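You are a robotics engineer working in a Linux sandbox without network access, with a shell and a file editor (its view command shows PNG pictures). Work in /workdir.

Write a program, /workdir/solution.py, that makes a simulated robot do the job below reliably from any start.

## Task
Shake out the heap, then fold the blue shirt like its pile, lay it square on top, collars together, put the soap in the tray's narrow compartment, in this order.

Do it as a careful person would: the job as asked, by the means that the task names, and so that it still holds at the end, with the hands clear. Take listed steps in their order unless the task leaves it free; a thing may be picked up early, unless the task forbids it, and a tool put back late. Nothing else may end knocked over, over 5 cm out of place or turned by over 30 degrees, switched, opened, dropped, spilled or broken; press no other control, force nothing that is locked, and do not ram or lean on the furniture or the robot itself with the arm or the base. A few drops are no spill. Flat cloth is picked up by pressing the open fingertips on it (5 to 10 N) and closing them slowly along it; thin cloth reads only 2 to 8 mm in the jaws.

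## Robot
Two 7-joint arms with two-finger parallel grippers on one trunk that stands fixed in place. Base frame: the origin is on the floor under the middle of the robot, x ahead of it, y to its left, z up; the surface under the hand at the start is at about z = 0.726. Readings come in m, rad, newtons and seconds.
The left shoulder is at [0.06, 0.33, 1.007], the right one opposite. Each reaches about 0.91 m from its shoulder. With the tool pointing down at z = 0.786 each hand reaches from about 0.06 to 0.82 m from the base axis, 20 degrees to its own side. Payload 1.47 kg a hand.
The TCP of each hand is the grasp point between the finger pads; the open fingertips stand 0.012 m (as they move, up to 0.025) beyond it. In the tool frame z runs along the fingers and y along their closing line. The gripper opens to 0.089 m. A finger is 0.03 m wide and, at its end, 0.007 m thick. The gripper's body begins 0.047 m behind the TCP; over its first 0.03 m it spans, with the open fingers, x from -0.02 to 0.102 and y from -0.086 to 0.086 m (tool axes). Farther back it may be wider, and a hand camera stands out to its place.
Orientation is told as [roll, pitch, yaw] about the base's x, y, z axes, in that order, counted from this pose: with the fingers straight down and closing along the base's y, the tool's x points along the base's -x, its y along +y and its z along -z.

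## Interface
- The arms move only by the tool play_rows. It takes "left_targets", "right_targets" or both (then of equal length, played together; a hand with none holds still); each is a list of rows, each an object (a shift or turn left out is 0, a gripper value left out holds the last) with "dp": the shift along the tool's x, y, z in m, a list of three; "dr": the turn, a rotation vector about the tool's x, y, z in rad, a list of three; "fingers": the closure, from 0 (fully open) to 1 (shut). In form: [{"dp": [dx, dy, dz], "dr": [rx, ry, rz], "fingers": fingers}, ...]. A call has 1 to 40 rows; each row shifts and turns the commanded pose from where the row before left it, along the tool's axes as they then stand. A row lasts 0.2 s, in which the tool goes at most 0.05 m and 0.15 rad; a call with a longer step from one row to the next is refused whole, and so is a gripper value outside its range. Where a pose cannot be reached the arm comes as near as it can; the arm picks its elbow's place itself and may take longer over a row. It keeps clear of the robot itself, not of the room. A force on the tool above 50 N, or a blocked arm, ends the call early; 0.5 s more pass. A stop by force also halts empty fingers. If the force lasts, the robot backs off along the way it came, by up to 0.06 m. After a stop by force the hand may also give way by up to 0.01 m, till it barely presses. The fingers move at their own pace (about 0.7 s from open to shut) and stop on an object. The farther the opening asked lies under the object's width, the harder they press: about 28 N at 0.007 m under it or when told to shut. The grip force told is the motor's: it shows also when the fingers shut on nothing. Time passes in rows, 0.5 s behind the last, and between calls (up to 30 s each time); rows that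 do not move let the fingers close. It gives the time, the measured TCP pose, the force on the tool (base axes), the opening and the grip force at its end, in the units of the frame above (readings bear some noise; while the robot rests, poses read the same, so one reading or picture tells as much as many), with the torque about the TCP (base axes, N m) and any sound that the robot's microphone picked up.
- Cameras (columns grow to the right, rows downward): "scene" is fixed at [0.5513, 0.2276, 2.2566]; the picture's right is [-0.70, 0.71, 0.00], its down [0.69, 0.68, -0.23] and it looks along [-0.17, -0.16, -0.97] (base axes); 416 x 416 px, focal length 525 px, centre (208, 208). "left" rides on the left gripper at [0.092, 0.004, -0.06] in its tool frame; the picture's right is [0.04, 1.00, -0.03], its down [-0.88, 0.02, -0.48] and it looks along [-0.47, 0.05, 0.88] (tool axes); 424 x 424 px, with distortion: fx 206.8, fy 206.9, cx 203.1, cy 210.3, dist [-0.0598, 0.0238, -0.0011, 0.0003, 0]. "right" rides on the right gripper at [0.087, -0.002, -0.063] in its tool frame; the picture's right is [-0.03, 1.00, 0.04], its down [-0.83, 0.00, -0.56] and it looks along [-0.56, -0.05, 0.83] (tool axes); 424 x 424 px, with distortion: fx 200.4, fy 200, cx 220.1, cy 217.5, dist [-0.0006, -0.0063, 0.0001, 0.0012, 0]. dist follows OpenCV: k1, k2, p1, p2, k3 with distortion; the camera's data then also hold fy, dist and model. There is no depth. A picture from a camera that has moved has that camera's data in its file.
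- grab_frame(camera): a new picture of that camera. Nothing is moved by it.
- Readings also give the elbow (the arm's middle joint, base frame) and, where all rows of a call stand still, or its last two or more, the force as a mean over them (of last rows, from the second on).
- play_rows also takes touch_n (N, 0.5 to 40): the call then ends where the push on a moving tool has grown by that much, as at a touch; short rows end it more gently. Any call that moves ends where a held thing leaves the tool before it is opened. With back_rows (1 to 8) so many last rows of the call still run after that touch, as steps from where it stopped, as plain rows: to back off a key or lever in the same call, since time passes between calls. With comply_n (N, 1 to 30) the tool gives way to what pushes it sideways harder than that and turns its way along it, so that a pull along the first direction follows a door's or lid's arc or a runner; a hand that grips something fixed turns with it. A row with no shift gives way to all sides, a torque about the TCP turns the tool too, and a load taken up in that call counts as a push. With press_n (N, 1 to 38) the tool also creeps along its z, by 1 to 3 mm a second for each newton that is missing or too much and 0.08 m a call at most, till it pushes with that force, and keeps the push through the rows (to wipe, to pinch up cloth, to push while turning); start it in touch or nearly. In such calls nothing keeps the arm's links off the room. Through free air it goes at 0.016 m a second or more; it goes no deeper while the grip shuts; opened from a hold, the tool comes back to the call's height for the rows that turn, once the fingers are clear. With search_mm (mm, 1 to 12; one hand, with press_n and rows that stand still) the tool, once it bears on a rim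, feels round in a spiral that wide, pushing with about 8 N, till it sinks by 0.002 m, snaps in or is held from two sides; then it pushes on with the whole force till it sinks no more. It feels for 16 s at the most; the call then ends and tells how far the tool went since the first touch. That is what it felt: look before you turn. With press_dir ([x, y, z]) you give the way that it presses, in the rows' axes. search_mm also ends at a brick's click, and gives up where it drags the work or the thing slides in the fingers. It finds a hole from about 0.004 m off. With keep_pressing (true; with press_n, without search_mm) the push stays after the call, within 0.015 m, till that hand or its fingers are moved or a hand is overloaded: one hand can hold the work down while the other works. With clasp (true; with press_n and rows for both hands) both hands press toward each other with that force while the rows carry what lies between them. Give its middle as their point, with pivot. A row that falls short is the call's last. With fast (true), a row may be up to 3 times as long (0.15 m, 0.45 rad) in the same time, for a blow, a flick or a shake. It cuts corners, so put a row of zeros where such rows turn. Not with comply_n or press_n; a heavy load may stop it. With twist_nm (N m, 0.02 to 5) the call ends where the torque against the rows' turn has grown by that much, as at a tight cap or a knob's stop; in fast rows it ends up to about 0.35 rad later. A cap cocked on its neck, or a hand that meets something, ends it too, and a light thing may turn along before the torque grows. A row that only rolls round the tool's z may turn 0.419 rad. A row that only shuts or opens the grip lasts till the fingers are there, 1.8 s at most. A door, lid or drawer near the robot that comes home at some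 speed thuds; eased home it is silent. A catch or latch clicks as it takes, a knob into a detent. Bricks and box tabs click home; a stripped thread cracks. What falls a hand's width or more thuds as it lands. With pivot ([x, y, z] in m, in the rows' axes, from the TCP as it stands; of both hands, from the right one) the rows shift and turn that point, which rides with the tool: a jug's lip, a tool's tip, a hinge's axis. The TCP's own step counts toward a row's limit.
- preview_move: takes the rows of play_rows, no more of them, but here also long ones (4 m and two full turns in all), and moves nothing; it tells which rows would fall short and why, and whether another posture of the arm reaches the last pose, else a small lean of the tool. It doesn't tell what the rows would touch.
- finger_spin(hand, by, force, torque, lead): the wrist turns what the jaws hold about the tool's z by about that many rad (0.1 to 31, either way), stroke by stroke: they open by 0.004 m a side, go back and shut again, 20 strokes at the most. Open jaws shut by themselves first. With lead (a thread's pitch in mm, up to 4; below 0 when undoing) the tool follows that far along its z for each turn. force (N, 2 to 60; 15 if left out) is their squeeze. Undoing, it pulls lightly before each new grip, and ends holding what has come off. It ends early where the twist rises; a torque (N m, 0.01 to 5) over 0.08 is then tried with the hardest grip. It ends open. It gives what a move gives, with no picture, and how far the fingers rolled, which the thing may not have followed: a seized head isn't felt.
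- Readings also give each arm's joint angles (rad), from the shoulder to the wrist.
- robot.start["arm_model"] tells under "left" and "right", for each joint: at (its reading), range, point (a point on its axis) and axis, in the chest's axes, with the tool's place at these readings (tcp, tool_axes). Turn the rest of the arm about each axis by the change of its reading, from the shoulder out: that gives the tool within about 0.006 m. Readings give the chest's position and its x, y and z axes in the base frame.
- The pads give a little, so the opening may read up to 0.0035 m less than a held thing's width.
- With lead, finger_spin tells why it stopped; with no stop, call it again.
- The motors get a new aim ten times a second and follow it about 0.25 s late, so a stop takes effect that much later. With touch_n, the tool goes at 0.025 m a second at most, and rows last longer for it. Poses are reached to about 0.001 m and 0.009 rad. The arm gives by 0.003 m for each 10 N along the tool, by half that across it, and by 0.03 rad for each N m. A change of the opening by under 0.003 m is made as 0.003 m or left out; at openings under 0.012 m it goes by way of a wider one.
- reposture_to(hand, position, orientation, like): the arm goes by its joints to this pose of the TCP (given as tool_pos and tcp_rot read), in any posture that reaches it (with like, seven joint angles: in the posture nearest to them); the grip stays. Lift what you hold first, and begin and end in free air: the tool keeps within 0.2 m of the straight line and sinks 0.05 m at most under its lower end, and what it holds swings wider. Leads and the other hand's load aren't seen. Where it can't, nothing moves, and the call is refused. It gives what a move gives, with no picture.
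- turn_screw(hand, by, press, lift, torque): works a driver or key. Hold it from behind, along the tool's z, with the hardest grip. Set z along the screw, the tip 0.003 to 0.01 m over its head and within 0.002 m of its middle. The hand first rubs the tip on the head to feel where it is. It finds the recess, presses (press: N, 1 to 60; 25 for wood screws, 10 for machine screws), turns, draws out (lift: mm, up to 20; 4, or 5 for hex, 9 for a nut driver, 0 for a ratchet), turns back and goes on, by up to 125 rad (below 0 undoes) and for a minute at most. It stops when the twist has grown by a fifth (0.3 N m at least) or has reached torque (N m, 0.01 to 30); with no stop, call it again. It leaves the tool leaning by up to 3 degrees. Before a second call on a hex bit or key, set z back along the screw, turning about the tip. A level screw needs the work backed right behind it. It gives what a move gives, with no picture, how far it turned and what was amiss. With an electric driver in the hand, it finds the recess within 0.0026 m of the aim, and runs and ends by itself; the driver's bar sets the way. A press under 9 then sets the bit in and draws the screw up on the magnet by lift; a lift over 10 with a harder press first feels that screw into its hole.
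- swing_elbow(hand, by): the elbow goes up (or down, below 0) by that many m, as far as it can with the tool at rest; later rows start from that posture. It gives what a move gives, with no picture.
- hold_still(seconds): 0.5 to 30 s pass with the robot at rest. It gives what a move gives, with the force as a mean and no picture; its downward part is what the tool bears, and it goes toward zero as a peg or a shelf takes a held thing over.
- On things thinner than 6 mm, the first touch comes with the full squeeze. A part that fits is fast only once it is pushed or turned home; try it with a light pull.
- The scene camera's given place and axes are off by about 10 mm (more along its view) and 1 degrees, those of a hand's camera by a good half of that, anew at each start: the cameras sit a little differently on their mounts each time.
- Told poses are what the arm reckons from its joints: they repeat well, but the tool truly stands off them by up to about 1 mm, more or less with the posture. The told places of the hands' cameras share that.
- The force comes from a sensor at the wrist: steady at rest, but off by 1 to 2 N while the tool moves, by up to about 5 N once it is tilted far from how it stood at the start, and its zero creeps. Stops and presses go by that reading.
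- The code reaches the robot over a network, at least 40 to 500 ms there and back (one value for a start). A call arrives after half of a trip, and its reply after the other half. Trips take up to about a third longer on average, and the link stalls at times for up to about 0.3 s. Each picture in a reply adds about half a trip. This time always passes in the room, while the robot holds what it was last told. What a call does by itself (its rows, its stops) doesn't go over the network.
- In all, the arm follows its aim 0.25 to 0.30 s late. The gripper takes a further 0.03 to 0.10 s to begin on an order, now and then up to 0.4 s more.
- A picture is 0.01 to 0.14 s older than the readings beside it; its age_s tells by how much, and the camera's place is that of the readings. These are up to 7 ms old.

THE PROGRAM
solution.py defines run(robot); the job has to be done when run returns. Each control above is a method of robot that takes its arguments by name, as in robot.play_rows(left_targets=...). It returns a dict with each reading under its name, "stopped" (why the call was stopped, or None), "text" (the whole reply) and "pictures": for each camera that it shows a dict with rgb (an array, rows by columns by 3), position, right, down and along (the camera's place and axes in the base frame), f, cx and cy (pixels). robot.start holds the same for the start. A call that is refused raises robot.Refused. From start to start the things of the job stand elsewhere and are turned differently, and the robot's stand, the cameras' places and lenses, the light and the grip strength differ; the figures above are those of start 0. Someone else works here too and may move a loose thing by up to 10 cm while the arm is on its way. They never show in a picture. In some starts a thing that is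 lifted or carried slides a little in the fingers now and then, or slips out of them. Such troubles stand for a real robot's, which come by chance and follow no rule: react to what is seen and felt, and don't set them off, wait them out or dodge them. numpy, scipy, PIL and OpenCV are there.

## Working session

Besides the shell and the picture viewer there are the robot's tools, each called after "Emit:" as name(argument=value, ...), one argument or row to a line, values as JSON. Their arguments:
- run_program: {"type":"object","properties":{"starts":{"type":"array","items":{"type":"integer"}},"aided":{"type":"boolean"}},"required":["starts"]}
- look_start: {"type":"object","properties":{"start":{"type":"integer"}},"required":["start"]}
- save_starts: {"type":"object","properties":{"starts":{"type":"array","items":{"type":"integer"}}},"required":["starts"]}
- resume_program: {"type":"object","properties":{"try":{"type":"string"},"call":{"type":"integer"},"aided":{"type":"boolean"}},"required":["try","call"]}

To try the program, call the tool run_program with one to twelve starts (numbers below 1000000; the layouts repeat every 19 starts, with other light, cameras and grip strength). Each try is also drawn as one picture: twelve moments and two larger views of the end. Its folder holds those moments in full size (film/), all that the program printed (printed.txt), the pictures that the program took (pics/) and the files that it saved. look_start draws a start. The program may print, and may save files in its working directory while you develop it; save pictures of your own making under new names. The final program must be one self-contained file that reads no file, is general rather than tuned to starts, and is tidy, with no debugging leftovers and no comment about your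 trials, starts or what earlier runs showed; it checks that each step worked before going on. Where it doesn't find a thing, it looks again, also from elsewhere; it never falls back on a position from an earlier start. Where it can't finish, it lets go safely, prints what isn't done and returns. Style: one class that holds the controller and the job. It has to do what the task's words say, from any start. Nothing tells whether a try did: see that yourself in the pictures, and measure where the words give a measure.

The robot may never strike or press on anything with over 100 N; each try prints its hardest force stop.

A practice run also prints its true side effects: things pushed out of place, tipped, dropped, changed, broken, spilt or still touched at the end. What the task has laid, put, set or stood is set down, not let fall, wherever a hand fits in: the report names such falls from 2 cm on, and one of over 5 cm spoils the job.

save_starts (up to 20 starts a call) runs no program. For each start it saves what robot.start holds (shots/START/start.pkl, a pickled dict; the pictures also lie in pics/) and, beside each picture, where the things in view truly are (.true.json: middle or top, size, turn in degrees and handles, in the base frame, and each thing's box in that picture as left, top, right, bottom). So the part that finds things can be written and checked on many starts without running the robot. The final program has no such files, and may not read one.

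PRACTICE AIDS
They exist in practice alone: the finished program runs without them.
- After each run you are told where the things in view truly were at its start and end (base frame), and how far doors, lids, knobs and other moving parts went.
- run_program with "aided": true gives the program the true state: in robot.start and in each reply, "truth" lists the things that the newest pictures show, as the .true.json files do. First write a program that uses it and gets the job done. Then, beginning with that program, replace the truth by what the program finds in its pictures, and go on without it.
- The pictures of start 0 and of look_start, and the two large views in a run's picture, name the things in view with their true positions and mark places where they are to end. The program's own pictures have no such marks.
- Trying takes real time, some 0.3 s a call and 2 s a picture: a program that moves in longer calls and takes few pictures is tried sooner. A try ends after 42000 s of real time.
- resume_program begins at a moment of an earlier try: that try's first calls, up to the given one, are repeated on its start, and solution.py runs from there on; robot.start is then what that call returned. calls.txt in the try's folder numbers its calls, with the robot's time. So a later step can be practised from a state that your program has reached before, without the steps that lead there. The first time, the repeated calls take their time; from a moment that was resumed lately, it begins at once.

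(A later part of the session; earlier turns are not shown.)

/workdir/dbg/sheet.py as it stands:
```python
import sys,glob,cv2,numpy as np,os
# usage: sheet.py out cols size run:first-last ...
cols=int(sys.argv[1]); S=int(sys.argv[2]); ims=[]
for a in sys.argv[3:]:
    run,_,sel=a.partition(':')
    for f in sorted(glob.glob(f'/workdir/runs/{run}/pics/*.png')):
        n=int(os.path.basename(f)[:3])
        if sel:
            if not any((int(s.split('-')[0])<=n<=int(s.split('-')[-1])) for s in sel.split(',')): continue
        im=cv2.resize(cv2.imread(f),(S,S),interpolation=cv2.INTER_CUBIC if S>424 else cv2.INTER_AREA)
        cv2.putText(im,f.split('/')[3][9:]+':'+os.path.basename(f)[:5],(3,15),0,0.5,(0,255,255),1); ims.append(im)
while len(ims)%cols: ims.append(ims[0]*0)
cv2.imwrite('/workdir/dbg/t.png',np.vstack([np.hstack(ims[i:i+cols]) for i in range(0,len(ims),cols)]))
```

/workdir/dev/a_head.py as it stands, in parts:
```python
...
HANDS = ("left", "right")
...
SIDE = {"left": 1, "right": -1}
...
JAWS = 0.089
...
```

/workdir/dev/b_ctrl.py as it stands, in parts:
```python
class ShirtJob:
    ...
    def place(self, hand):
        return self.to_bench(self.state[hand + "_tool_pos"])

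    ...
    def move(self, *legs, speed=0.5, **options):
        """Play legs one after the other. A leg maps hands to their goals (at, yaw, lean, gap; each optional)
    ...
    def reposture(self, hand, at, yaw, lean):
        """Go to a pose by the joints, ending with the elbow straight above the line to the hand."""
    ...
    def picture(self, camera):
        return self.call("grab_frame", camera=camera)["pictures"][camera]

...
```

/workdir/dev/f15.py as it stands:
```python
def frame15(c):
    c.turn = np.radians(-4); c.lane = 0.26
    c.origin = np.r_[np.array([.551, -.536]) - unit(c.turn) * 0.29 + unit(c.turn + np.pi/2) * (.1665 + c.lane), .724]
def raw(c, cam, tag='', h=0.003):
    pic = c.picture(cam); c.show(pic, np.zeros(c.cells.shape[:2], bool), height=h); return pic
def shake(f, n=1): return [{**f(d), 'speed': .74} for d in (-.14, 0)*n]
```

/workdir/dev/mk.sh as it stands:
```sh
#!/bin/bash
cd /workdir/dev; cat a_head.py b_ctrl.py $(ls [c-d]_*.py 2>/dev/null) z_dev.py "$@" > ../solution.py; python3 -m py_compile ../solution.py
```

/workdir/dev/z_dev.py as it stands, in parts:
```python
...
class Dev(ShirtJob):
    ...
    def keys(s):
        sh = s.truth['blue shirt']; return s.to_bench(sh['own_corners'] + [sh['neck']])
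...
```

View /workdir/dbg/t.png

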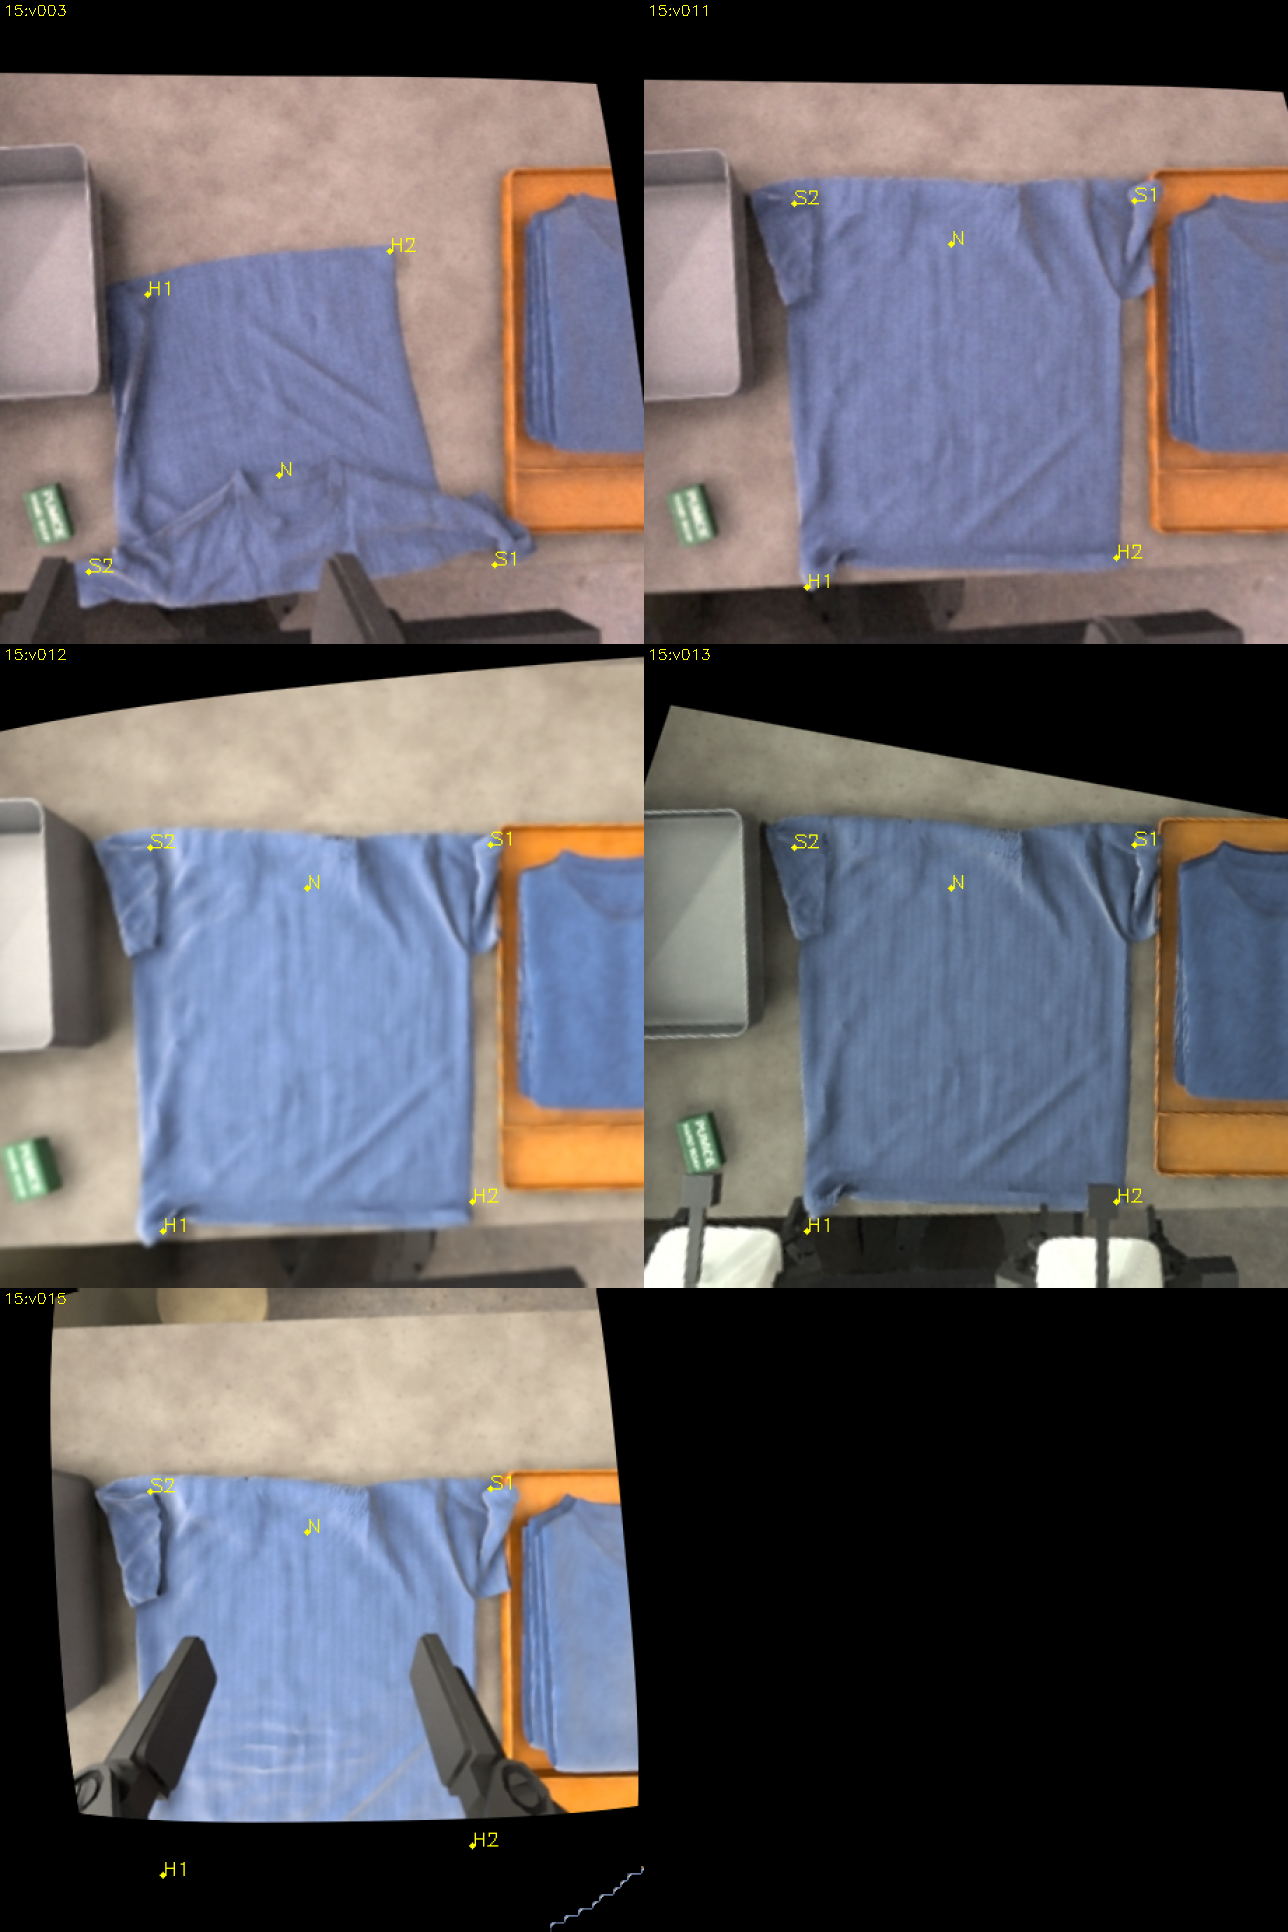

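```bash
cd /workdir/dev; cat >> f15.py <<'E'
def qpinch(c, g, above=.12, floor={}, gap=.035):
    at = lambda z: {h: dict(at=[*p, z+floor.get(h, 0)], yaw=y, gap=gap) for h, (p, y) in g.items()}
    c.move(at(above), {**at(.05), 'speed': .35}, {**at(.031), 'speed': .1})
    c.move({**{h: dict(gap=gap) for h in g}, 'rows': 3}, {h: dict(gap=0) for h in g}, press_n=6)
def P(u, s, z, l=0, m=0., **k): return {**{h: dict(at=[u, m+SIDE[h]*s/2, z], lean=[l, 0]) for h in HANDS}, **k}
def letgo(c, gap=.035):
    c.move({h: dict(gap=gap) for h in HANDS}, {h: dict(at=c.place(h)+[0, 0, .08]) for h in HANDS},
           {'left': dict(at=[.05, .06, .42], yaw=0, lean=[.4, 0], gap=JAWS), 'right': dict(at=[.1, -.3, .42], yaw=0, lean=[.3, 0])})
E
cat > e7.py <<'E'
def experiment(c):
    frame15(c); m = .02
    c.reposture('right', [.15,-.2,.5], 0, [.4,0]); c.reposture('left', [.15,.2,.5], 0, [.4,0])
    c.picture('left'); K = c.keys()
    qpinch(c, {'left': (K[0,:2]+[-.018,0], -np.pi/2), 'right': (K[1,:2]+[-.018,.018], -np.pi/2)}, .16)
    s = .425
    c.move({h: dict(at=c.place(h)+[-.03,0,.2]) for h in HANDS}, P(.25, s, .72, 1.0, m), P(.02, s, .70, 1.0, m, speed=.25))
    c.picture('scene')
    c.move(P(.12, s, .62, .8, m), P(.51, s, .24, .3, m), P(.38, s, .29, 0, m), P(.16, s, .13, 0, m), P(.09, s, .04, 0, m), speed=.3)
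    c.picture('scene')
    letgo(c); raw(c, 'left'); K = c.keys()
    S = {h: K[2+np.argmax(SIDE[h]*K[2:4,1])] for h in HANDS}
    mid = (K[0,1]+K[1,1])/2
    g = {h: (S[h][:2]+[.03, -SIDE[h]*.03], 0) for h in HANDS}
    at = lambda z: {h: dict(at=[*p, z], yaw=y, gap=.035) for h, (p, y) in g.items()}
    qpinch(c, g, floor={h: max(S[h][2]-.005, 0) for h in HANDS})
    for h in ('right', 'left'):
        p = g[h][0]; line = mid+SIDE[h]*.14; r = p[1]-line
        legs = [{h: dict(at=[p[0], line+r*np.cos(a), .04+.75*abs(r)*np.sin(a)])} for a in np.radians([35, 75, 115, 150, 180])]
        c.move(*legs, {h: dict(gap=.035)}, {h: dict(at=[p[0], line-r, .12])}, {h: dict(at=[p[0], SIDE[h]*.25, .2]), 'speed': .5}, speed=.25)
    letgo(c); raw(c, 'left'); c.picture('scene')
E
./mk.sh f15.py e7.py
```

```text
(no output)
```

Emit:
resume_program(
  try="004_start15",
  call=31,
  aided=true,
)

```text
start 15: the program ran to its end; ended at 112 s after 18 calls; force stops 0; side effects: none; picture: runs/008_start15/film.png
truly, at the start (base frame, m): blue shirt middle [0.498, -0.016, 0.764], its own corners (two of the hem, then the upper outer ends) [[0.41, -0.032, 0.726], [0.532, -0.028, 0.725], [0.48, -0.176, 0.73], [0.438, 0.034, 0.725]], the middle of its top edge [0.613, -0.063, 0.728], 13% lying open; soap middle [0.388, 0.294, 0.738], turned -168.0 degrees; tray's narrow compartment top [0.341, -0.521, 0.728], turned -94.0 degrees
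truly, at the end (base frame, m): blue shirt middle [0.497, -0.087, 0.737], its own corners (two of the hem, then the upper outer ends) [[0.391, 0.07, 0.761], [0.379, -0.267, 0.751], [0.452, -0.308, 0.729], [0.495, 0.1, 0.748]], the middle of its top edge [0.321, -0.067, 0.726], 36% lying open; soap middle [0.388, 0.294, 0.738], turned -168.0 degrees; tray's narrow compartment top [0.341, -0.521, 0.728], turned -94.0 degrees
```

```bash
cd /workdir; cat runs/008_start15/log.txt | cut -c1-230; python3 dbg/sheet.py 3 430 008_start15:0-999; ls runs/008_start15/pics/*.png | tail -7; cat > dbg/mix.py <<'E'
import sys,glob,cv2,numpy as np,os
# mix.py cols size file-globs (relative to runs/)
cols=int(sys.argv[1]); S=int(sys.argv[2]); ims=[]
for a in sys.argv[3:]:
    a,_,sl=a.partition(':')
    fs=sorted(glob.glob('/workdir/runs/'+a))
    if sl: fs=eval(f'fs[{sl}]'); fs=[fs] if isinstance(fs,str) else fs
    for f in fs:
        im=cv2.imread(f); im=cv2.resize(im,(S,S*im.shape[0]//im.shape[1]),interpolation=cv2.INTER_CUBIC if S>im.shape[1] else cv2.INTER_AREA)
        cv2.putText(im,f.split('/')[3][9:]+':'+os.path.basename(f)[:5],(3,15),0,0.5,(0,255,255),1); ims.append(im)
H=max(i.shape[0] for i in ims); ims=[np.pad(i,((0,H-i.shape[0]),(0,0),(0,0))) for i in ims]
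while len(ims)%cols: ims.append(ims[0]*0)
cv2.imwrite('/workdir/dbg/t.png',np.vstack([np.hstack(ims[i:i+cols]) for i in range(0,len(ims),cols)]))
E
python3 dbg/mix.py 2 600 '008*/pics/*scene.png:-3:-1' '008*/v*.png'
```

```text
[1] repo 3s t=72.0  r:[ 0.15 -0.2   0.5 ] w=62.3 F=[-0.3  0.3  0.1]
[2] repo 1s t=73.8  l:[0.149 0.2   0.499] w=61.6 F=[0.8 0.1 0.2]
[3] pic left [38, 25, 1] [44, -10, 1] [-1, -25, 3] [-2, 33, 2] [12, 6, 1] 0.64
[4] play 5s t=77.0  l:[0.361 0.25  0.031] w=35.0 F=[ 0.  -0.2  0.6] r:[ 0.426 -0.078  0.032] w=35.3 F=[-0.2 -0.1  0.2]
[5] play 25s t=79.5  l:[0.362 0.249 0.029] w=3.0 F=[-0.8 -0.3  5.9] r:[ 0.427 -0.078  0.027] w=2.7 F=[-1.5  0.1  6.5]
[6] play 44s t=83.5  l:[0.023 0.236 0.699] w=3.0 F=[ 1.9 -2.   0.9] r:[ 0.02  -0.192  0.698] w=2.7 F=[-0.2  3.  -0.5]
[7] pic scene [4, 24, 68] [3, -20, 69] [4, -19, 13] [3, 28, 15] [0, 4, 4] 0.11
[8] play 57s t=89.8  l:[0.089 0.232 0.04 ] w=2.7 F=[ 0.8 -0.8  1.1] r:[ 0.087 -0.195  0.041] w=2.7 F=[-0.3  1.5  0.6]
[9] pic scene [9, 23, 2] [9, -20, 3] [18, -21, 0] [18, 26, 1] [3, 3, 0] 0.48
[10] play 32s t=94.0  l:[0.053 0.059 0.418] w=88.9 F=[0.9 0.8 0.3] r:[ 0.104 -0.299  0.419] w=35.0 F=[ 0.2  0.2 -0.2]
[11] pic left [8, 21, 3] [7, -18, 2] [18, -21, 0] [19, 26, 1] [3, 3, 0] 0.48
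[12] play 17s t=97.9  l:[0.217 0.227 0.035] w=35.0 F=[ 0.  -0.1  0.1] r:[ 0.205 -0.18   0.031] w=35.0 F=[0.2 0.4 1.1]
[13] play 41s t=100.6  l:[0.219 0.226 0.031] w=4.2 F=[ 0.  -0.6  5.3] r:[ 0.207 -0.178  0.029] w=4.2 F=[-0.   2.1  5.3]
[14] play 52s t=104.0  r:[ 0.206 -0.251  0.197] w=35.0 F=[-0.2 -0.2  0.5]
[15] play 42s t=108.4  l:[0.214 0.25  0.197] w=35.3 F=[-0.1 -0.3 -0.2]
[16] play 1s t=110.6  l:[0.048 0.058 0.42 ] w=88.9 F=[0.7 0.2 0.4] r:[ 0.099 -0.3    0.42 ] w=35.0 F=[-0.3 -0.   0.1]
[17] pic left [9, 17, 4] [10, -17, 3] [18, -21, 1] [19, 20, 2] [3, 3, 0] 0.36
[18] pic scene [9, 17, 4] [10, -17, 3] [18, -21, 1] [19, 20, 2] [3, 3, 0] 0.36
runs/008_start15/pics/041_scene.png
runs/008_start15/pics/045_left.png
runs/008_start15/pics/051_scene.png
runs/008_start15/pics/054_scene.png
runs/008_start15/pics/056_left.png
runs/008_start15/pics/065_left.png
runs/008_start15/pics/066_scene.png
```

View /workdir/dbg/t.png

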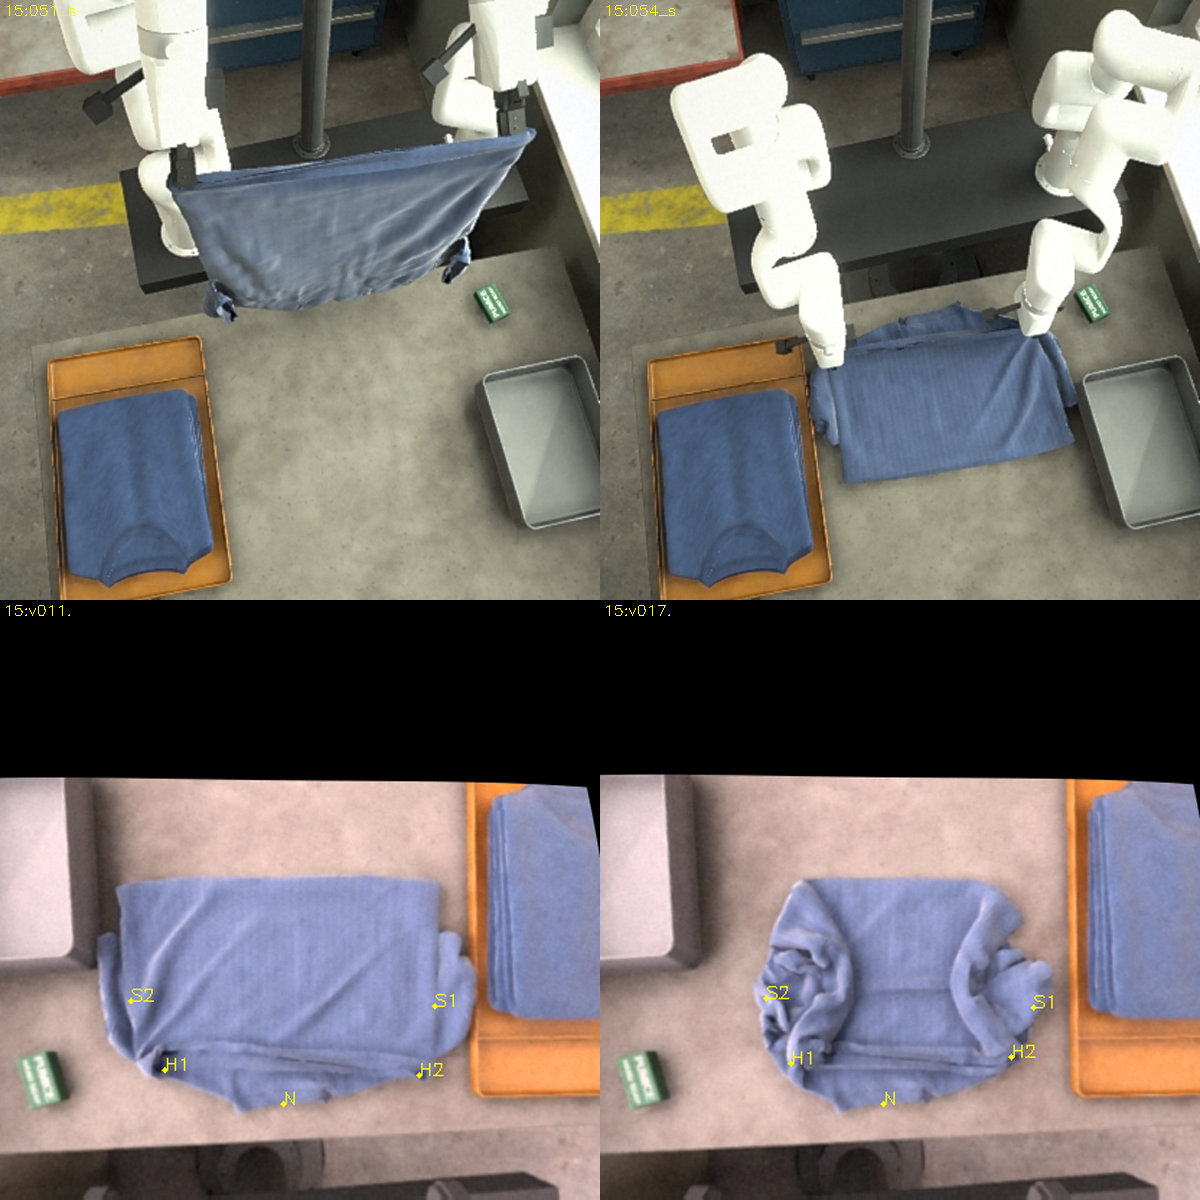

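```bash
cd /workdir/dev; tail -9 ../runs/008_start15/calls.txt; cat > e8.py <<'E'
def sidefold(c, side, far, near, line, drag=0):
    a, b = ('left', 'right') if side > 0 else ('right', 'left')
    g = {a: (far, 0), b: (near, 0)}
    qpinch(c, g, .14)
    legs = []
    for t in np.radians([45, 90, 135, 180]):
        legs.append({h: dict(at=[p[0], line+drag+(p[1]-line)*np.cos(t), .045+.9*abs(p[1]-line)*np.sin(t)]) for h, (p, y) in g.items()})
    c.move(*legs, speed=.15)
    letgo(c); raw(c, 'left')
def experiment(c):
    frame15(c)
    sidefold(c, 1, [.345, .26], [.11, .245], .175)
    sidefold(c, -1, [.35, -.195], [.10, -.195], -.11)
    c.picture('scene')
E
./mk.sh f15.py e8.py
```

```text
41 94.0 s play_rows
42 94.5 s grab_frame
43 97.9 s play_rows
44 100.6 s play_rows
45 104.0 s play_rows
46 108.4 s play_rows
47 110.6 s play_rows
48 111.0 s grab_frame
49 111.7 s grab_frame
```

Emit:
resume_program(
  try="008_start15",
  call=42,
  aided=true,
)

```text
start 15: the program ran to its end; ended at 122 s after 11 calls; force stops 0; side effects: none; picture: runs/009_start15/film.png
truly, at the start (base frame, m): blue shirt middle [0.498, -0.016, 0.764], its own corners (two of the hem, then the upper outer ends) [[0.41, -0.032, 0.726], [0.532, -0.028, 0.725], [0.48, -0.176, 0.73], [0.438, 0.034, 0.725]], the middle of its top edge [0.613, -0.063, 0.728], 13% lying open; soap middle [0.388, 0.294, 0.738], turned -168.0 degrees; tray's narrow compartment top [0.341, -0.521, 0.728], turned -94.0 degrees
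truly, at the end (base frame, m): blue shirt middle [0.506, -0.058, 0.734], its own corners (two of the hem, then the upper outer ends) [[0.37, -0.021, 0.739], [0.345, -0.115, 0.742], [0.497, -0.258, 0.725], [0.495, 0.155, 0.732]], the middle of its top edge [0.322, -0.065, 0.726], 42% lying open; soap middle [0.388, 0.294, 0.738], turned -168.0 degrees; tray's narrow compartment top [0.341, -0.521, 0.728], turned -94.0 degrees
```

```bash
cd /workdir; cat runs/009_start15/log.txt | cut -c1-230; python3 dbg/mix.py 2 640 '009*/v*.png'
```

```text
[1] play 8s t=97.7  l:[0.35  0.257 0.046] w=35.7 F=[-2.4 -3.3 18.1] r:[0.108 0.245 0.031] w=35.3 F=[-1.2 -0.9  6.2]
[2] play 29s t=100.3  l:[0.347 0.26  0.04 ] w=0.0 F=[-0.1 -0.2  0.2] r:[0.109 0.244 0.032] w=4.9 F=[-0.3 -0.9  6. ]
[3] play 48s t=104.5  l:[0.344 0.09  0.045] w=0.0 F=[ 0.   0.  -0.2] r:[0.109 0.105 0.042] w=4.6 F=[-0.2 -0.2  2.3]
[4] play 21s t=107.5  l:[0.051 0.063 0.419] w=88.9 F=[1.7 1.2 0.4] r:[ 0.1   -0.299  0.42 ] w=34.6 F=[-0.4  0.5  0.1]
[5] pic left [7, 9, 1] [7, -18, 3] [18, -21, 0] [19, 26, 1] [3, 3, 0] 0.47
[6] play 7s t=110.8  l:[ 0.1   -0.196  0.032] w=35.0 F=[-0.1 -0.5  1.3] r:[ 0.351 -0.198  0.032] w=34.6 F=[-0.1 -0.1  0.9]
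[7] play 33s t=113.8  l:[ 0.101 -0.196  0.03 ] w=1.9 F=[-0.1  2.   5.5] r:[ 0.352 -0.196  0.029] w=3.0 F=[-0.8  0.5  6.5]
[8] play 35s t=117.2  l:[ 0.098 -0.026  0.041] w=1.9 F=[ 0.2 -0.4  0.4] r:[ 0.35  -0.026  0.043] w=3.0 F=[-0.8 -0.3  1.2]
[9] play 23s t=120.8  l:[0.051 0.06  0.419] w=88.9 F=[1.1 0.3 0.4] r:[ 0.101 -0.299  0.42 ] w=35.3 F=[ 0.2  0.4 -0.2]
[10] pic left [7, 7, 2] [6, -2, 2] [22, -15, 0] [19, 26, 1] [3, 3, 0] 0.42
[11] pic scene [7, 7, 2] [6, -2, 2] [22, -15, 0] [19, 26, 1] [3, 3, 0] 0.42
```

View /workdir/dbg/t.png

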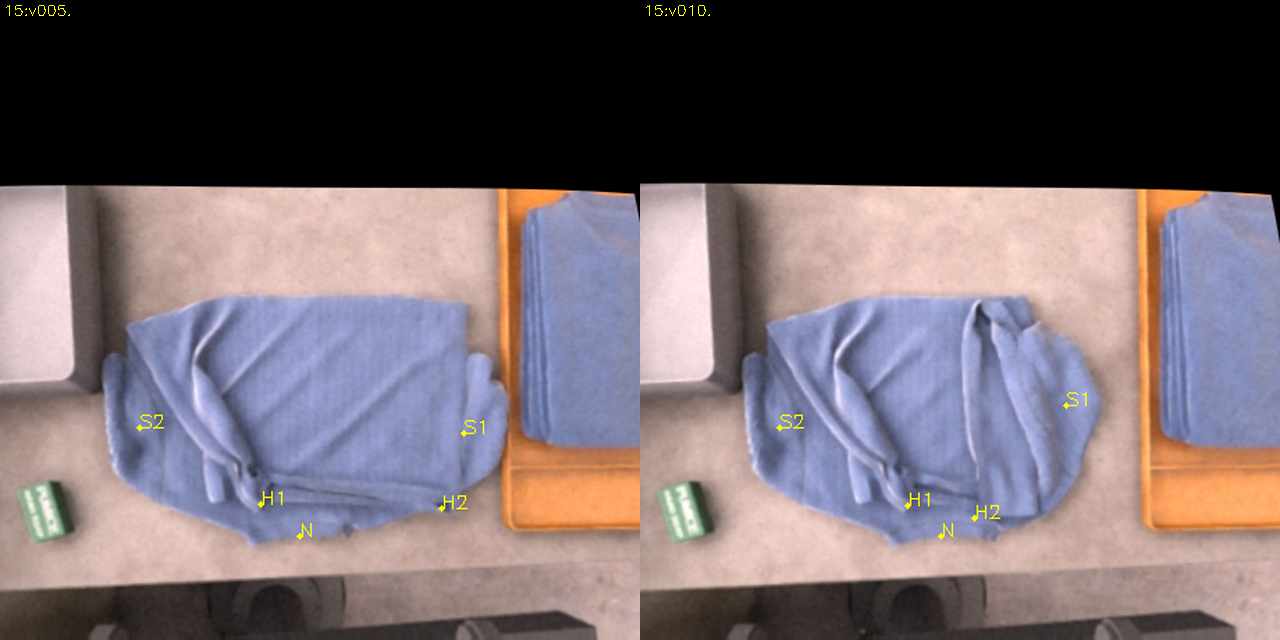

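```bash
cd /workdir/dev; cat > e8.py <<'E'
def sidefold(c, side, far, near, line, yaw):
    a, b = ('left', 'right') if side > 0 else ('right', 'left')
    g = {a: (far, yaw), b: (near, side*.7)}
    qpinch(c, g, .14)
    legs = []
    for t in np.radians([45, 90, 135, 180]):
        legs.append({h: dict(at=[p[0], line+(p[1]-line)*np.cos(t), .047+.9*abs(p[1]-line)*np.sin(t)], yaw=y if h==a else y*np.cos(t)) for h, (p, y) in g.items()})
    c.move(*legs, speed=.15)
    letgo(c); raw(c, 'left')
def experiment(c):
    frame15(c)
    sidefold(c, 1, [.355, .262], [.135, .268], .175, -1.2)
    sidefold(c, -1, [.358, -.198], [.135, -.222], -.11, 0)
    c.picture('scene')
    m = .033
    qpinch(c, {'left': ([.358, m+.105], -np.pi/2), 'right': ([.358, m-.105], np.pi/2)})
    s = .212
    c.move(P(.34, s, .12, 0, m), P(.33, s, .30, .2, m), P(.38, s, .43, .5, m), P(.42, s, .42, .6, m, speed=.08), speed=.2)
    c.picture('scene')
    c.move(P(.33, s, .35, .4, m), P(.12, s, .16, 0, m), P(.05, s, .045, 0, m), speed=.2)
    letgo(c); raw(c, 'left'); c.picture('scene')
E
./mk.sh f15.py e8.py
```

```text
(no output)
```

Emit:
resume_program(
  try="008_start15",
  call=42,
  aided=true,
)

```text
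start 15: the program ran to its end; ended at 141 s after 19 calls; force stops 0; side effects: none; picture: runs/010_start15/film.png
truly, at the start (base frame, m): blue shirt middle [0.498, -0.016, 0.764], its own corners (two of the hem, then the upper outer ends) [[0.41, -0.032, 0.726], [0.532, -0.028, 0.725], [0.48, -0.176, 0.73], [0.438, 0.034, 0.725]], the middle of its top edge [0.613, -0.063, 0.728], 13% lying open; soap middle [0.388, 0.294, 0.738], turned -168.0 degrees; tray's narrow compartment top [0.341, -0.521, 0.728], turned -94.0 degrees
truly, at the end (base frame, m): blue shirt middle [0.615, -0.102, 0.745], its own corners (two of the hem, then the upper outer ends) [[0.653, -0.032, 0.728], [0.618, -0.113, 0.726], [0.708, -0.246, 0.77], [0.667, 0.076, 0.726]], the middle of its top edge [0.732, -0.13, 0.726], 31% lying open; soap middle [0.388, 0.294, 0.738], turned -168.0 degrees; tray's narrow compartment top [0.341, -0.521, 0.728], turned -94.0 degrees
```

```bash
cd /workdir; cat runs/010_start15/log.txt | cut -c1-230; python3 dbg/mix.py 3 460 '010*/v*.png' '010*/pics/*scene.png:-3:'
```

```text
[1] play 17s t=98.5  l:[0.357 0.26  0.033] w=35.0 F=[-0.2  0.3  0.2] r:[0.132 0.268 0.029] w=35.0 F=[-0.5 -0.1  3.1]
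[2] play 34s t=101.1  l:[0.357 0.259 0.029] w=0.0 F=[-1.9 -1.1  5.8] r:[0.135 0.268 0.029] w=4.2 F=[ 1.4 -1.8  5.5]
[3] play 54s t=105.1  l:[0.355 0.09  0.043] w=0.0 F=[-0.2 -0.1 -0.4] r:[0.133 0.081 0.044] w=4.2 F=[0.3 0.5 1.3]
[4] play 32s t=108.7  l:[0.052 0.062 0.42 ] w=88.9 F=[0.9 0.8 0.4] r:[ 0.101 -0.3    0.419] w=35.0 F=[-0.5  0.3  0. ]
[5] pic left [7, 13, 2] [7, -18, 2] [18, -21, 0] [17, 10, 3] [3, 3, 0] 0.39
[6] play 15s t=112.8  l:[ 0.135 -0.222  0.031] w=35.3 F=[ 1.1 -0.   2. ] r:[ 0.359 -0.199  0.032] w=35.3 F=[-0.3  0.5  1.3]
[7] play 27s t=115.3  l:[ 0.137 -0.222  0.03 ] w=3.0 F=[1.  2.2 6.1] r:[ 0.358 -0.199  0.029] w=2.7 F=[-2.   0.6  5.3]
[8] play 37s t=118.3  l:[ 0.132 -0.186  0.116] w=3.0 F=[ 0.2 -0.4 -0.5] r:[ 0.358 -0.157  0.106] w=2.7 F=[-0.6 -0.1  0. ] left hand OOR: row 5 (row 5: the arm would meet the other arm; short by 0.017 m and 0.105 rad)
[9] play 15s t=121.0  l:[ 0.132 -0.186  0.137] w=35.3 F=[ 0.  -0.4 -0.6] r:[ 0.358 -0.158  0.186] w=35.0 F=[-0.1  0.3  0.1] left hand OOR: row 2 (row 2: the arm would meet the other arm; short by 0.059 m and 0.035 rad)
[10] pic left [7, 13, 2] [7, -19, 2] [15, -20, 1] [17, 10, 3] [3, 3, 0] 0.38
[11] pic scene [7, 13, 2] [7, -19, 2] [15, -20, 1] [17, 10, 3] [3, 3, 0] 0.38
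[12] play 7s t=124.9  l:[0.359 0.14  0.031] w=35.7 F=[-1.9  3.1  0. ] r:[ 0.359 -0.073  0.032] w=35.0 F=[ 0.7 -2.8  2.6]
[13] play 26s t=127.3  l:[0.359 0.14  0.029] w=1.1 F=[-3.1  3.4  5.7] r:[ 0.36  -0.074  0.03 ] w=2.3 F=[-0.  -3.7  6.1]
[14] play 35s t=131.3  l:[0.422 0.145 0.414] w=0.8 F=[ 4.5  6.3 -1.6] r:[ 0.42  -0.066  0.418] w=2.3 F=[-3.3 -6.1  1.2]
[15] pic scene [39, 9, 5] [38, 3, 9] [50, -10, 8] [44, 20, 7] [44, -1, 0] 0.13
[16] play 29s t=135.6  row 11 (left hand): the held thing left the tool; the commanded pose is now the l:[0.139 0.139 0.175] w=0.0 F=[-0.5  0.9 -0.5] r:[ 0.138 -0.074  0.177] w=2.3 F=[-0.1 -0.5  0.4]
[17] play 16s t=139.0  l:[0.052 0.06  0.421] w=88.5 F=[0.9 0.8 0.1] r:[ 0.1   -0.3    0.421] w=35.3 F=[-0.2  0.4 -0.1]
[18] pic left [36, 8, 0] [33, 0, 0] [43, -13, 5] [36, 19, 0] [44, -1, 0] 0.31
[19] pic scene [36, 8, 0] [33, 0, 0] [43, -13, 5] [36, 19, 0] [44, -1, 0] 0.31
```

View /workdir/dbg/t.png

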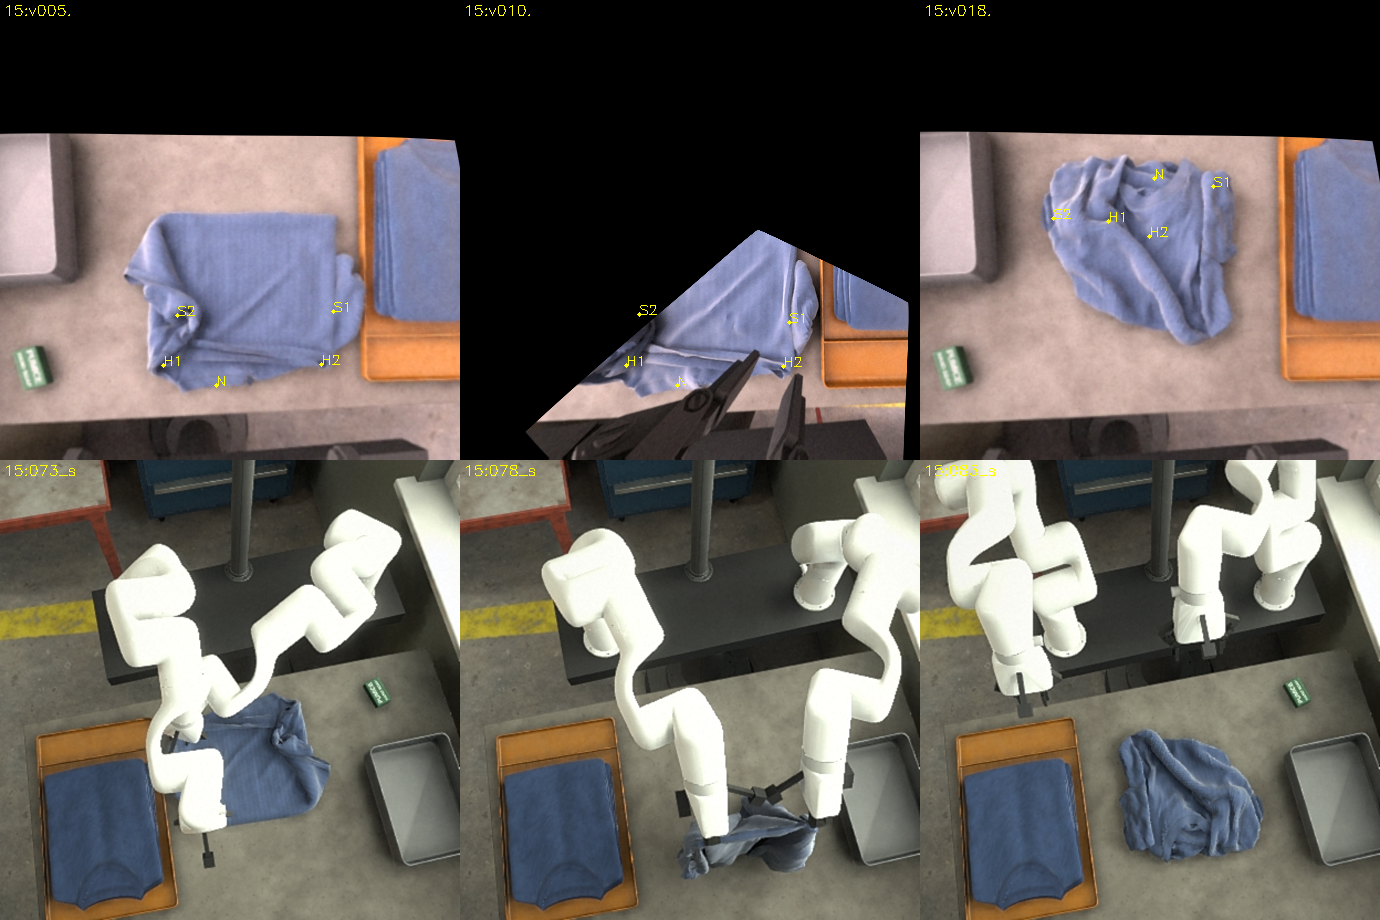

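```bash
cd /workdir/dev; cat mock.py kin.py fitik.py; cd ..; python3 dbg/mix.py 2 700 '010*/pics/*scene.png:-3:-1'
```

```text
"""kinematics-only stand-in: replays the pictures/truth of a saved start; reports reach, joint and elbow trouble"""
import sys,os,json,pickle,importlib.util,numpy as np
sys.path.insert(0,'/workdir/dev')
from fitik import *
TOLD=np.diag([-1.,1,-1])
def segdist(a,b,c,d):
    t=np.linspace(0,1,9)[:,None]; return np.linalg.norm((a+(b-a)*t)[:,None]-(c+(d-c)*t)[None],axis=-1).min()
class Mock:
    class Refused(Exception): pass
    def __init__(s,i):
        s.start=pickle.load(open(f'/workdir/shots/{i}/start.pkl','rb')); s.i=i
        s.truth=sum([json.load(open(f'/workdir/shots/{i}/pics/000_{c}.true.json'))['things'] for c in ('scene','left','right')],[])
        n=[t for t in s.truth if 'narrow' in t['name']][0]; a=np.radians(n['yaw']+90); s.a=a; s.zt=n['top'][2]-.004
        s.tray=np.array(n['top'][:2])+.65*n['size'][0]*np.array([np.cos(a),np.sin(a)])
        s.truth.append(dict(name='orange van tray',centre=[*s.tray,s.zt+.009],yaw=n['yaw'],size=[n['size'][0]*1.032,n['size'][0]*1.58],foot_top_z=[s.zt]))
        s.start['truth']=s.truth
        s.q={h:np.array(s.start[h+'_joint angles']) for h in M}; s.w={h:.089 for h in M}; s.t=0; s.n=0; s.warn={}
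    def flag(s,k,v):
        s.warn[(s.n,k)]=max(s.warn.get((s.n,k),-9),round(float(v),3))
    def links(s,h):
        p,R,P,A=fk(h,s.q[h]); z=R[:,2]
        return [(P[0],P[3],.06),(P[3],P[4],.055),(P[4],P[6]-z*.1,.055),(P[6]-z*.1,P[6],.045),(p-z*.1-R[:,1]*.03,p-z*.1+R[:,1]*.03,.04),(p-z*.06,p-z*.06+R[:,0]*.09,.018),(p-z*.05,p+z*.01,.015)]
    def check(s):
        L={h:s.links(h) for h in M}
        v=np.array([-np.sin(s.a),np.cos(s.a)])
        for a,b,r in L['left'][1:]:
            for p in (a,b):
                d=(p[:2]-s.tray)@v+r-1.02
                if d>0: s.flag('wall',d)
        d=min(segdist(a,b,c,e)-r-q for a,b,r in L['left'][1:] for c,e,q in L['right'][1:])
        if d<.02: s.flag('arms',-d)
        for h in M:
            rg=np.array(M[h]['range']); m=np.minimum(s.q[h]-rg[:,0],rg[:,1]-s.q[h])
            if m.min()<.06: s.flag(h[0]+'lim%d'%(m.argmin()+1),-m.min())
            sh=L[h][0][0]; d=min(segdist(a,b,sh,sh-[0,0,.27])-r-.065 for a,b,r in L[h][2:])
            if d<.02: s.flag(h[0]+'base',-d)
    def reply(s,text=''):
        r=dict(stopped=None,text=text,t=round(s.t,1),pictures={})
        for h in M:
            p,R,P,A=fk(h,s.q[h])
            r.update({h+'_tool_pos':p.tolist(),h+'_tcp_rot':Rot.from_matrix(R@TOLD).as_euler('xyz').tolist(),h+'_wrist_force':[0,0,0],h+'_torque':[0,0,0],h+'_gripper_width':s.w[h],h+'_joint angles':s.q[h].tolist(),h+'_elbow':P[3].tolist(),h+'_finger_force':0})
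        d=np.linalg.norm(np.array(r['left_tool_pos'])-r['right_tool_pos']); f=max(0,d-.44)*100
        r['left_wrist_force'][1]=-f; r['right_wrist_force'][1]=f
        return r
    def play_rows(s,fast=False,**k):
        s.n+=1; hs=[h for h in M if h+'_targets' in k]; cur={h:fk(h,s.q[h])[:2] for h in hs}; text=''
        assert 1<=len(k[hs[0]+'_targets'])<=40 and not (fast and 'press_n' in k)
        for i in range(len(k[hs[0]+'_targets'])):
            dt=.2
            for h in hs:
                row=k[h+'_targets'][i]; p,R=cur[h]; dp=np.array(row['dp']); dr=np.array(row['dr']); q0=s.q[h]
                assert np.linalg.norm(dp)<=(.15 if fast else .05) and np.linalg.norm(dr)<=(.45 if fast else .15),(dp,dr)
                for u in (.33,.66,1):
                    cur[h]=p+R@dp*u,R@Rot.from_rotvec(dr*u).as_matrix(); s.q[h]=ik(h,s.q[h],*cur[h])
                e=np.linalg.norm(fk(h,s.q[h])[0]-cur[h][0])
                if e>.003: s.flag(h[0]+'short',e)
                if abs(s.q[h]-q0).max()>.7: s.flag(h[0]+'whip',abs(s.q[h]-q0).max())
                dt=max(dt,abs(s.q[h]-q0).max()/1.3)
                if 'fingers' in row:
                    assert 0<=row['fingers']<=1; s.w[h]=max(.003,.089*(1-row['fingers']))
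            s.t+=dt; s.check()
        s.t+=1
        return s.reply(text)
    def reposture_to(s,hand,position,orientation,like):
        s.n+=1; s.q[hand]=ik(hand,np.array(like),np.array(position),Rot.from_euler('xyz',orientation).as_matrix()@TOLD,it=50); s.t+=3; s.check()
        e=np.linalg.norm(fk(hand,s.q[hand])[0]-position)
        if e>.003: s.flag('repost',e)
        return s.reply()
    def hold_still(s,seconds): s.n+=1; s.t+=seconds; return s.reply()
    def grab_frame(s,camera):
        s.n+=1; return dict(pictures={camera:s.start['pictures']['scene']},truth=s.truth,text='',stopped=None)
def load(path='/workdir/solution.py'):
    sp=importlib.util.spec_from_file_location('sol',path); m=importlib.util.module_from_spec(sp); sp.loader.exec_module(m); return m
if __name__=='__main__':
    os.makedirs('/tmp/mock',exist_ok=True); os.chdir('/tmp/mock'); m=load()
    for i in sys.argv[1:]:
        r=Mock(int(i)); m.run(r); print(i,'t=%.0f'%r.t,' '.join(f'{n}:{k}={v}' for (n,k),v in r.warn.items()))
        t=open('log.txt').read()
        if 'Traceback' in t: print(t[t.index('Traceback'):])
import numpy as np, pickle
from scipy.spatial.transform import Rotation as Rot
np.set_printoptions(precision=4, suppress=True, linewidth=200)
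M=pickle.load(open('/workdir/shots/0/start.pkl','rb'))['arm_model']
CH=np.array([0,0,1.007])
def rod(a,t):
    K=np.array([[0,-a[2],a[1]],[a[2],0,-a[0]],[-a[1],a[0],0]]); return np.eye(3)+np.sin(t)*K+(1-np.cos(t))*K@K
def fk(h,q):
    m=M[h]; R=np.eye(3); t=np.zeros(3); P=[];A=[]
    for i in range(7):
        a=np.array(m['axis'][i]); a/=np.linalg.norm(a); p=np.array(m['point'][i])
        P.append(R@p+t+CH); A.append(R@a)
        Ri=rod(a,q[i]-m['at'][i]); t=R@(p-Ri@p)+t; R=R@Ri
    return R@np.array(m['tcp'])+t+CH, R@np.array(m['tool_axes']).T, np.array(P), np.array(A)
if __name__=='__main__':
    for h in M:
        for x in fk(h,np.zeros(7)): print(x)
    for j4 in [0,0.2,0.4,0.6,1,2,3,3.15]:
        P=fk('right',[0,0,0,j4,0,0,0])[2]; print(j4,np.linalg.norm(P[4]-P[0]),P[4]-P[0])
from kin import *
import glob,sys
np.set_printoptions(precision=2)
def jac(h,q):
    p,R,P,A=fk(h,q); return p,R,np.vstack([np.cross(A,p-P).T,A.T])
def ik(h,q,pt,Rt,lam=0.02,W=np.ones(7),it=12):
    q=q.copy(); rg=np.array(M[h]['range'])
    for i in range(it):
        p,R,J=jac(h,q); e=np.r_[pt-p,0.3*Rot.from_matrix(Rt@R.T).as_rotvec()]; J[3:]*=0.3
        if np.linalg.norm(e)<2e-4: break
        q=np.clip(q+W*(J.T@np.linalg.solve((J*W)@J.T+lam**2*np.eye(6),e)),rg[:,0],rg[:,1])
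    return q
if __name__=='__main__':
  for f in sorted(glob.glob('../runs/004*/hist.pkl'))[1:]:
    prev=None
    for i,(n,a,r) in enumerate(pickle.load(open(f,'rb'))):
        if 't' not in r: continue
        if n=='play_rows' and 'press_n' not in a and not r['stopped'] and 'reach' not in r['text']:
            D=[]
            for h in M:
                if h+'_targets' not in a: continue
                q=np.array(prev[h+'_joint angles']); p,R,_,_=fk(h,q); d=[]
                for row in a[h+'_targets']:
                    q0=q
                    for u in (.25,.5,.75,1):
                        q=ik(h,q,p+R@row['dp']*u,R@Rot.from_rotvec(np.array(row['dr'])*u).as_matrix())
                    p=p+R@row['dp']; R=R@Rot.from_rotvec(row['dr']).as_matrix(); d.append(abs(q-q0).max())
                D.append(d)
                if len(d)>2: print(i+1,h[0],q-r[h+'_joint angles'],'elb',fk(h,q)[2][3]-r[h+'_elbow'])
            d=np.max(D,0)
            if len(d)>2: print('    T %.1f rows %.1f'%(r['t']-prev['t'],.2*len(d)),[round(float(np.maximum(.2,d/s).sum()),1) for s in (1,1.5,2,3)])
        prev=r
```

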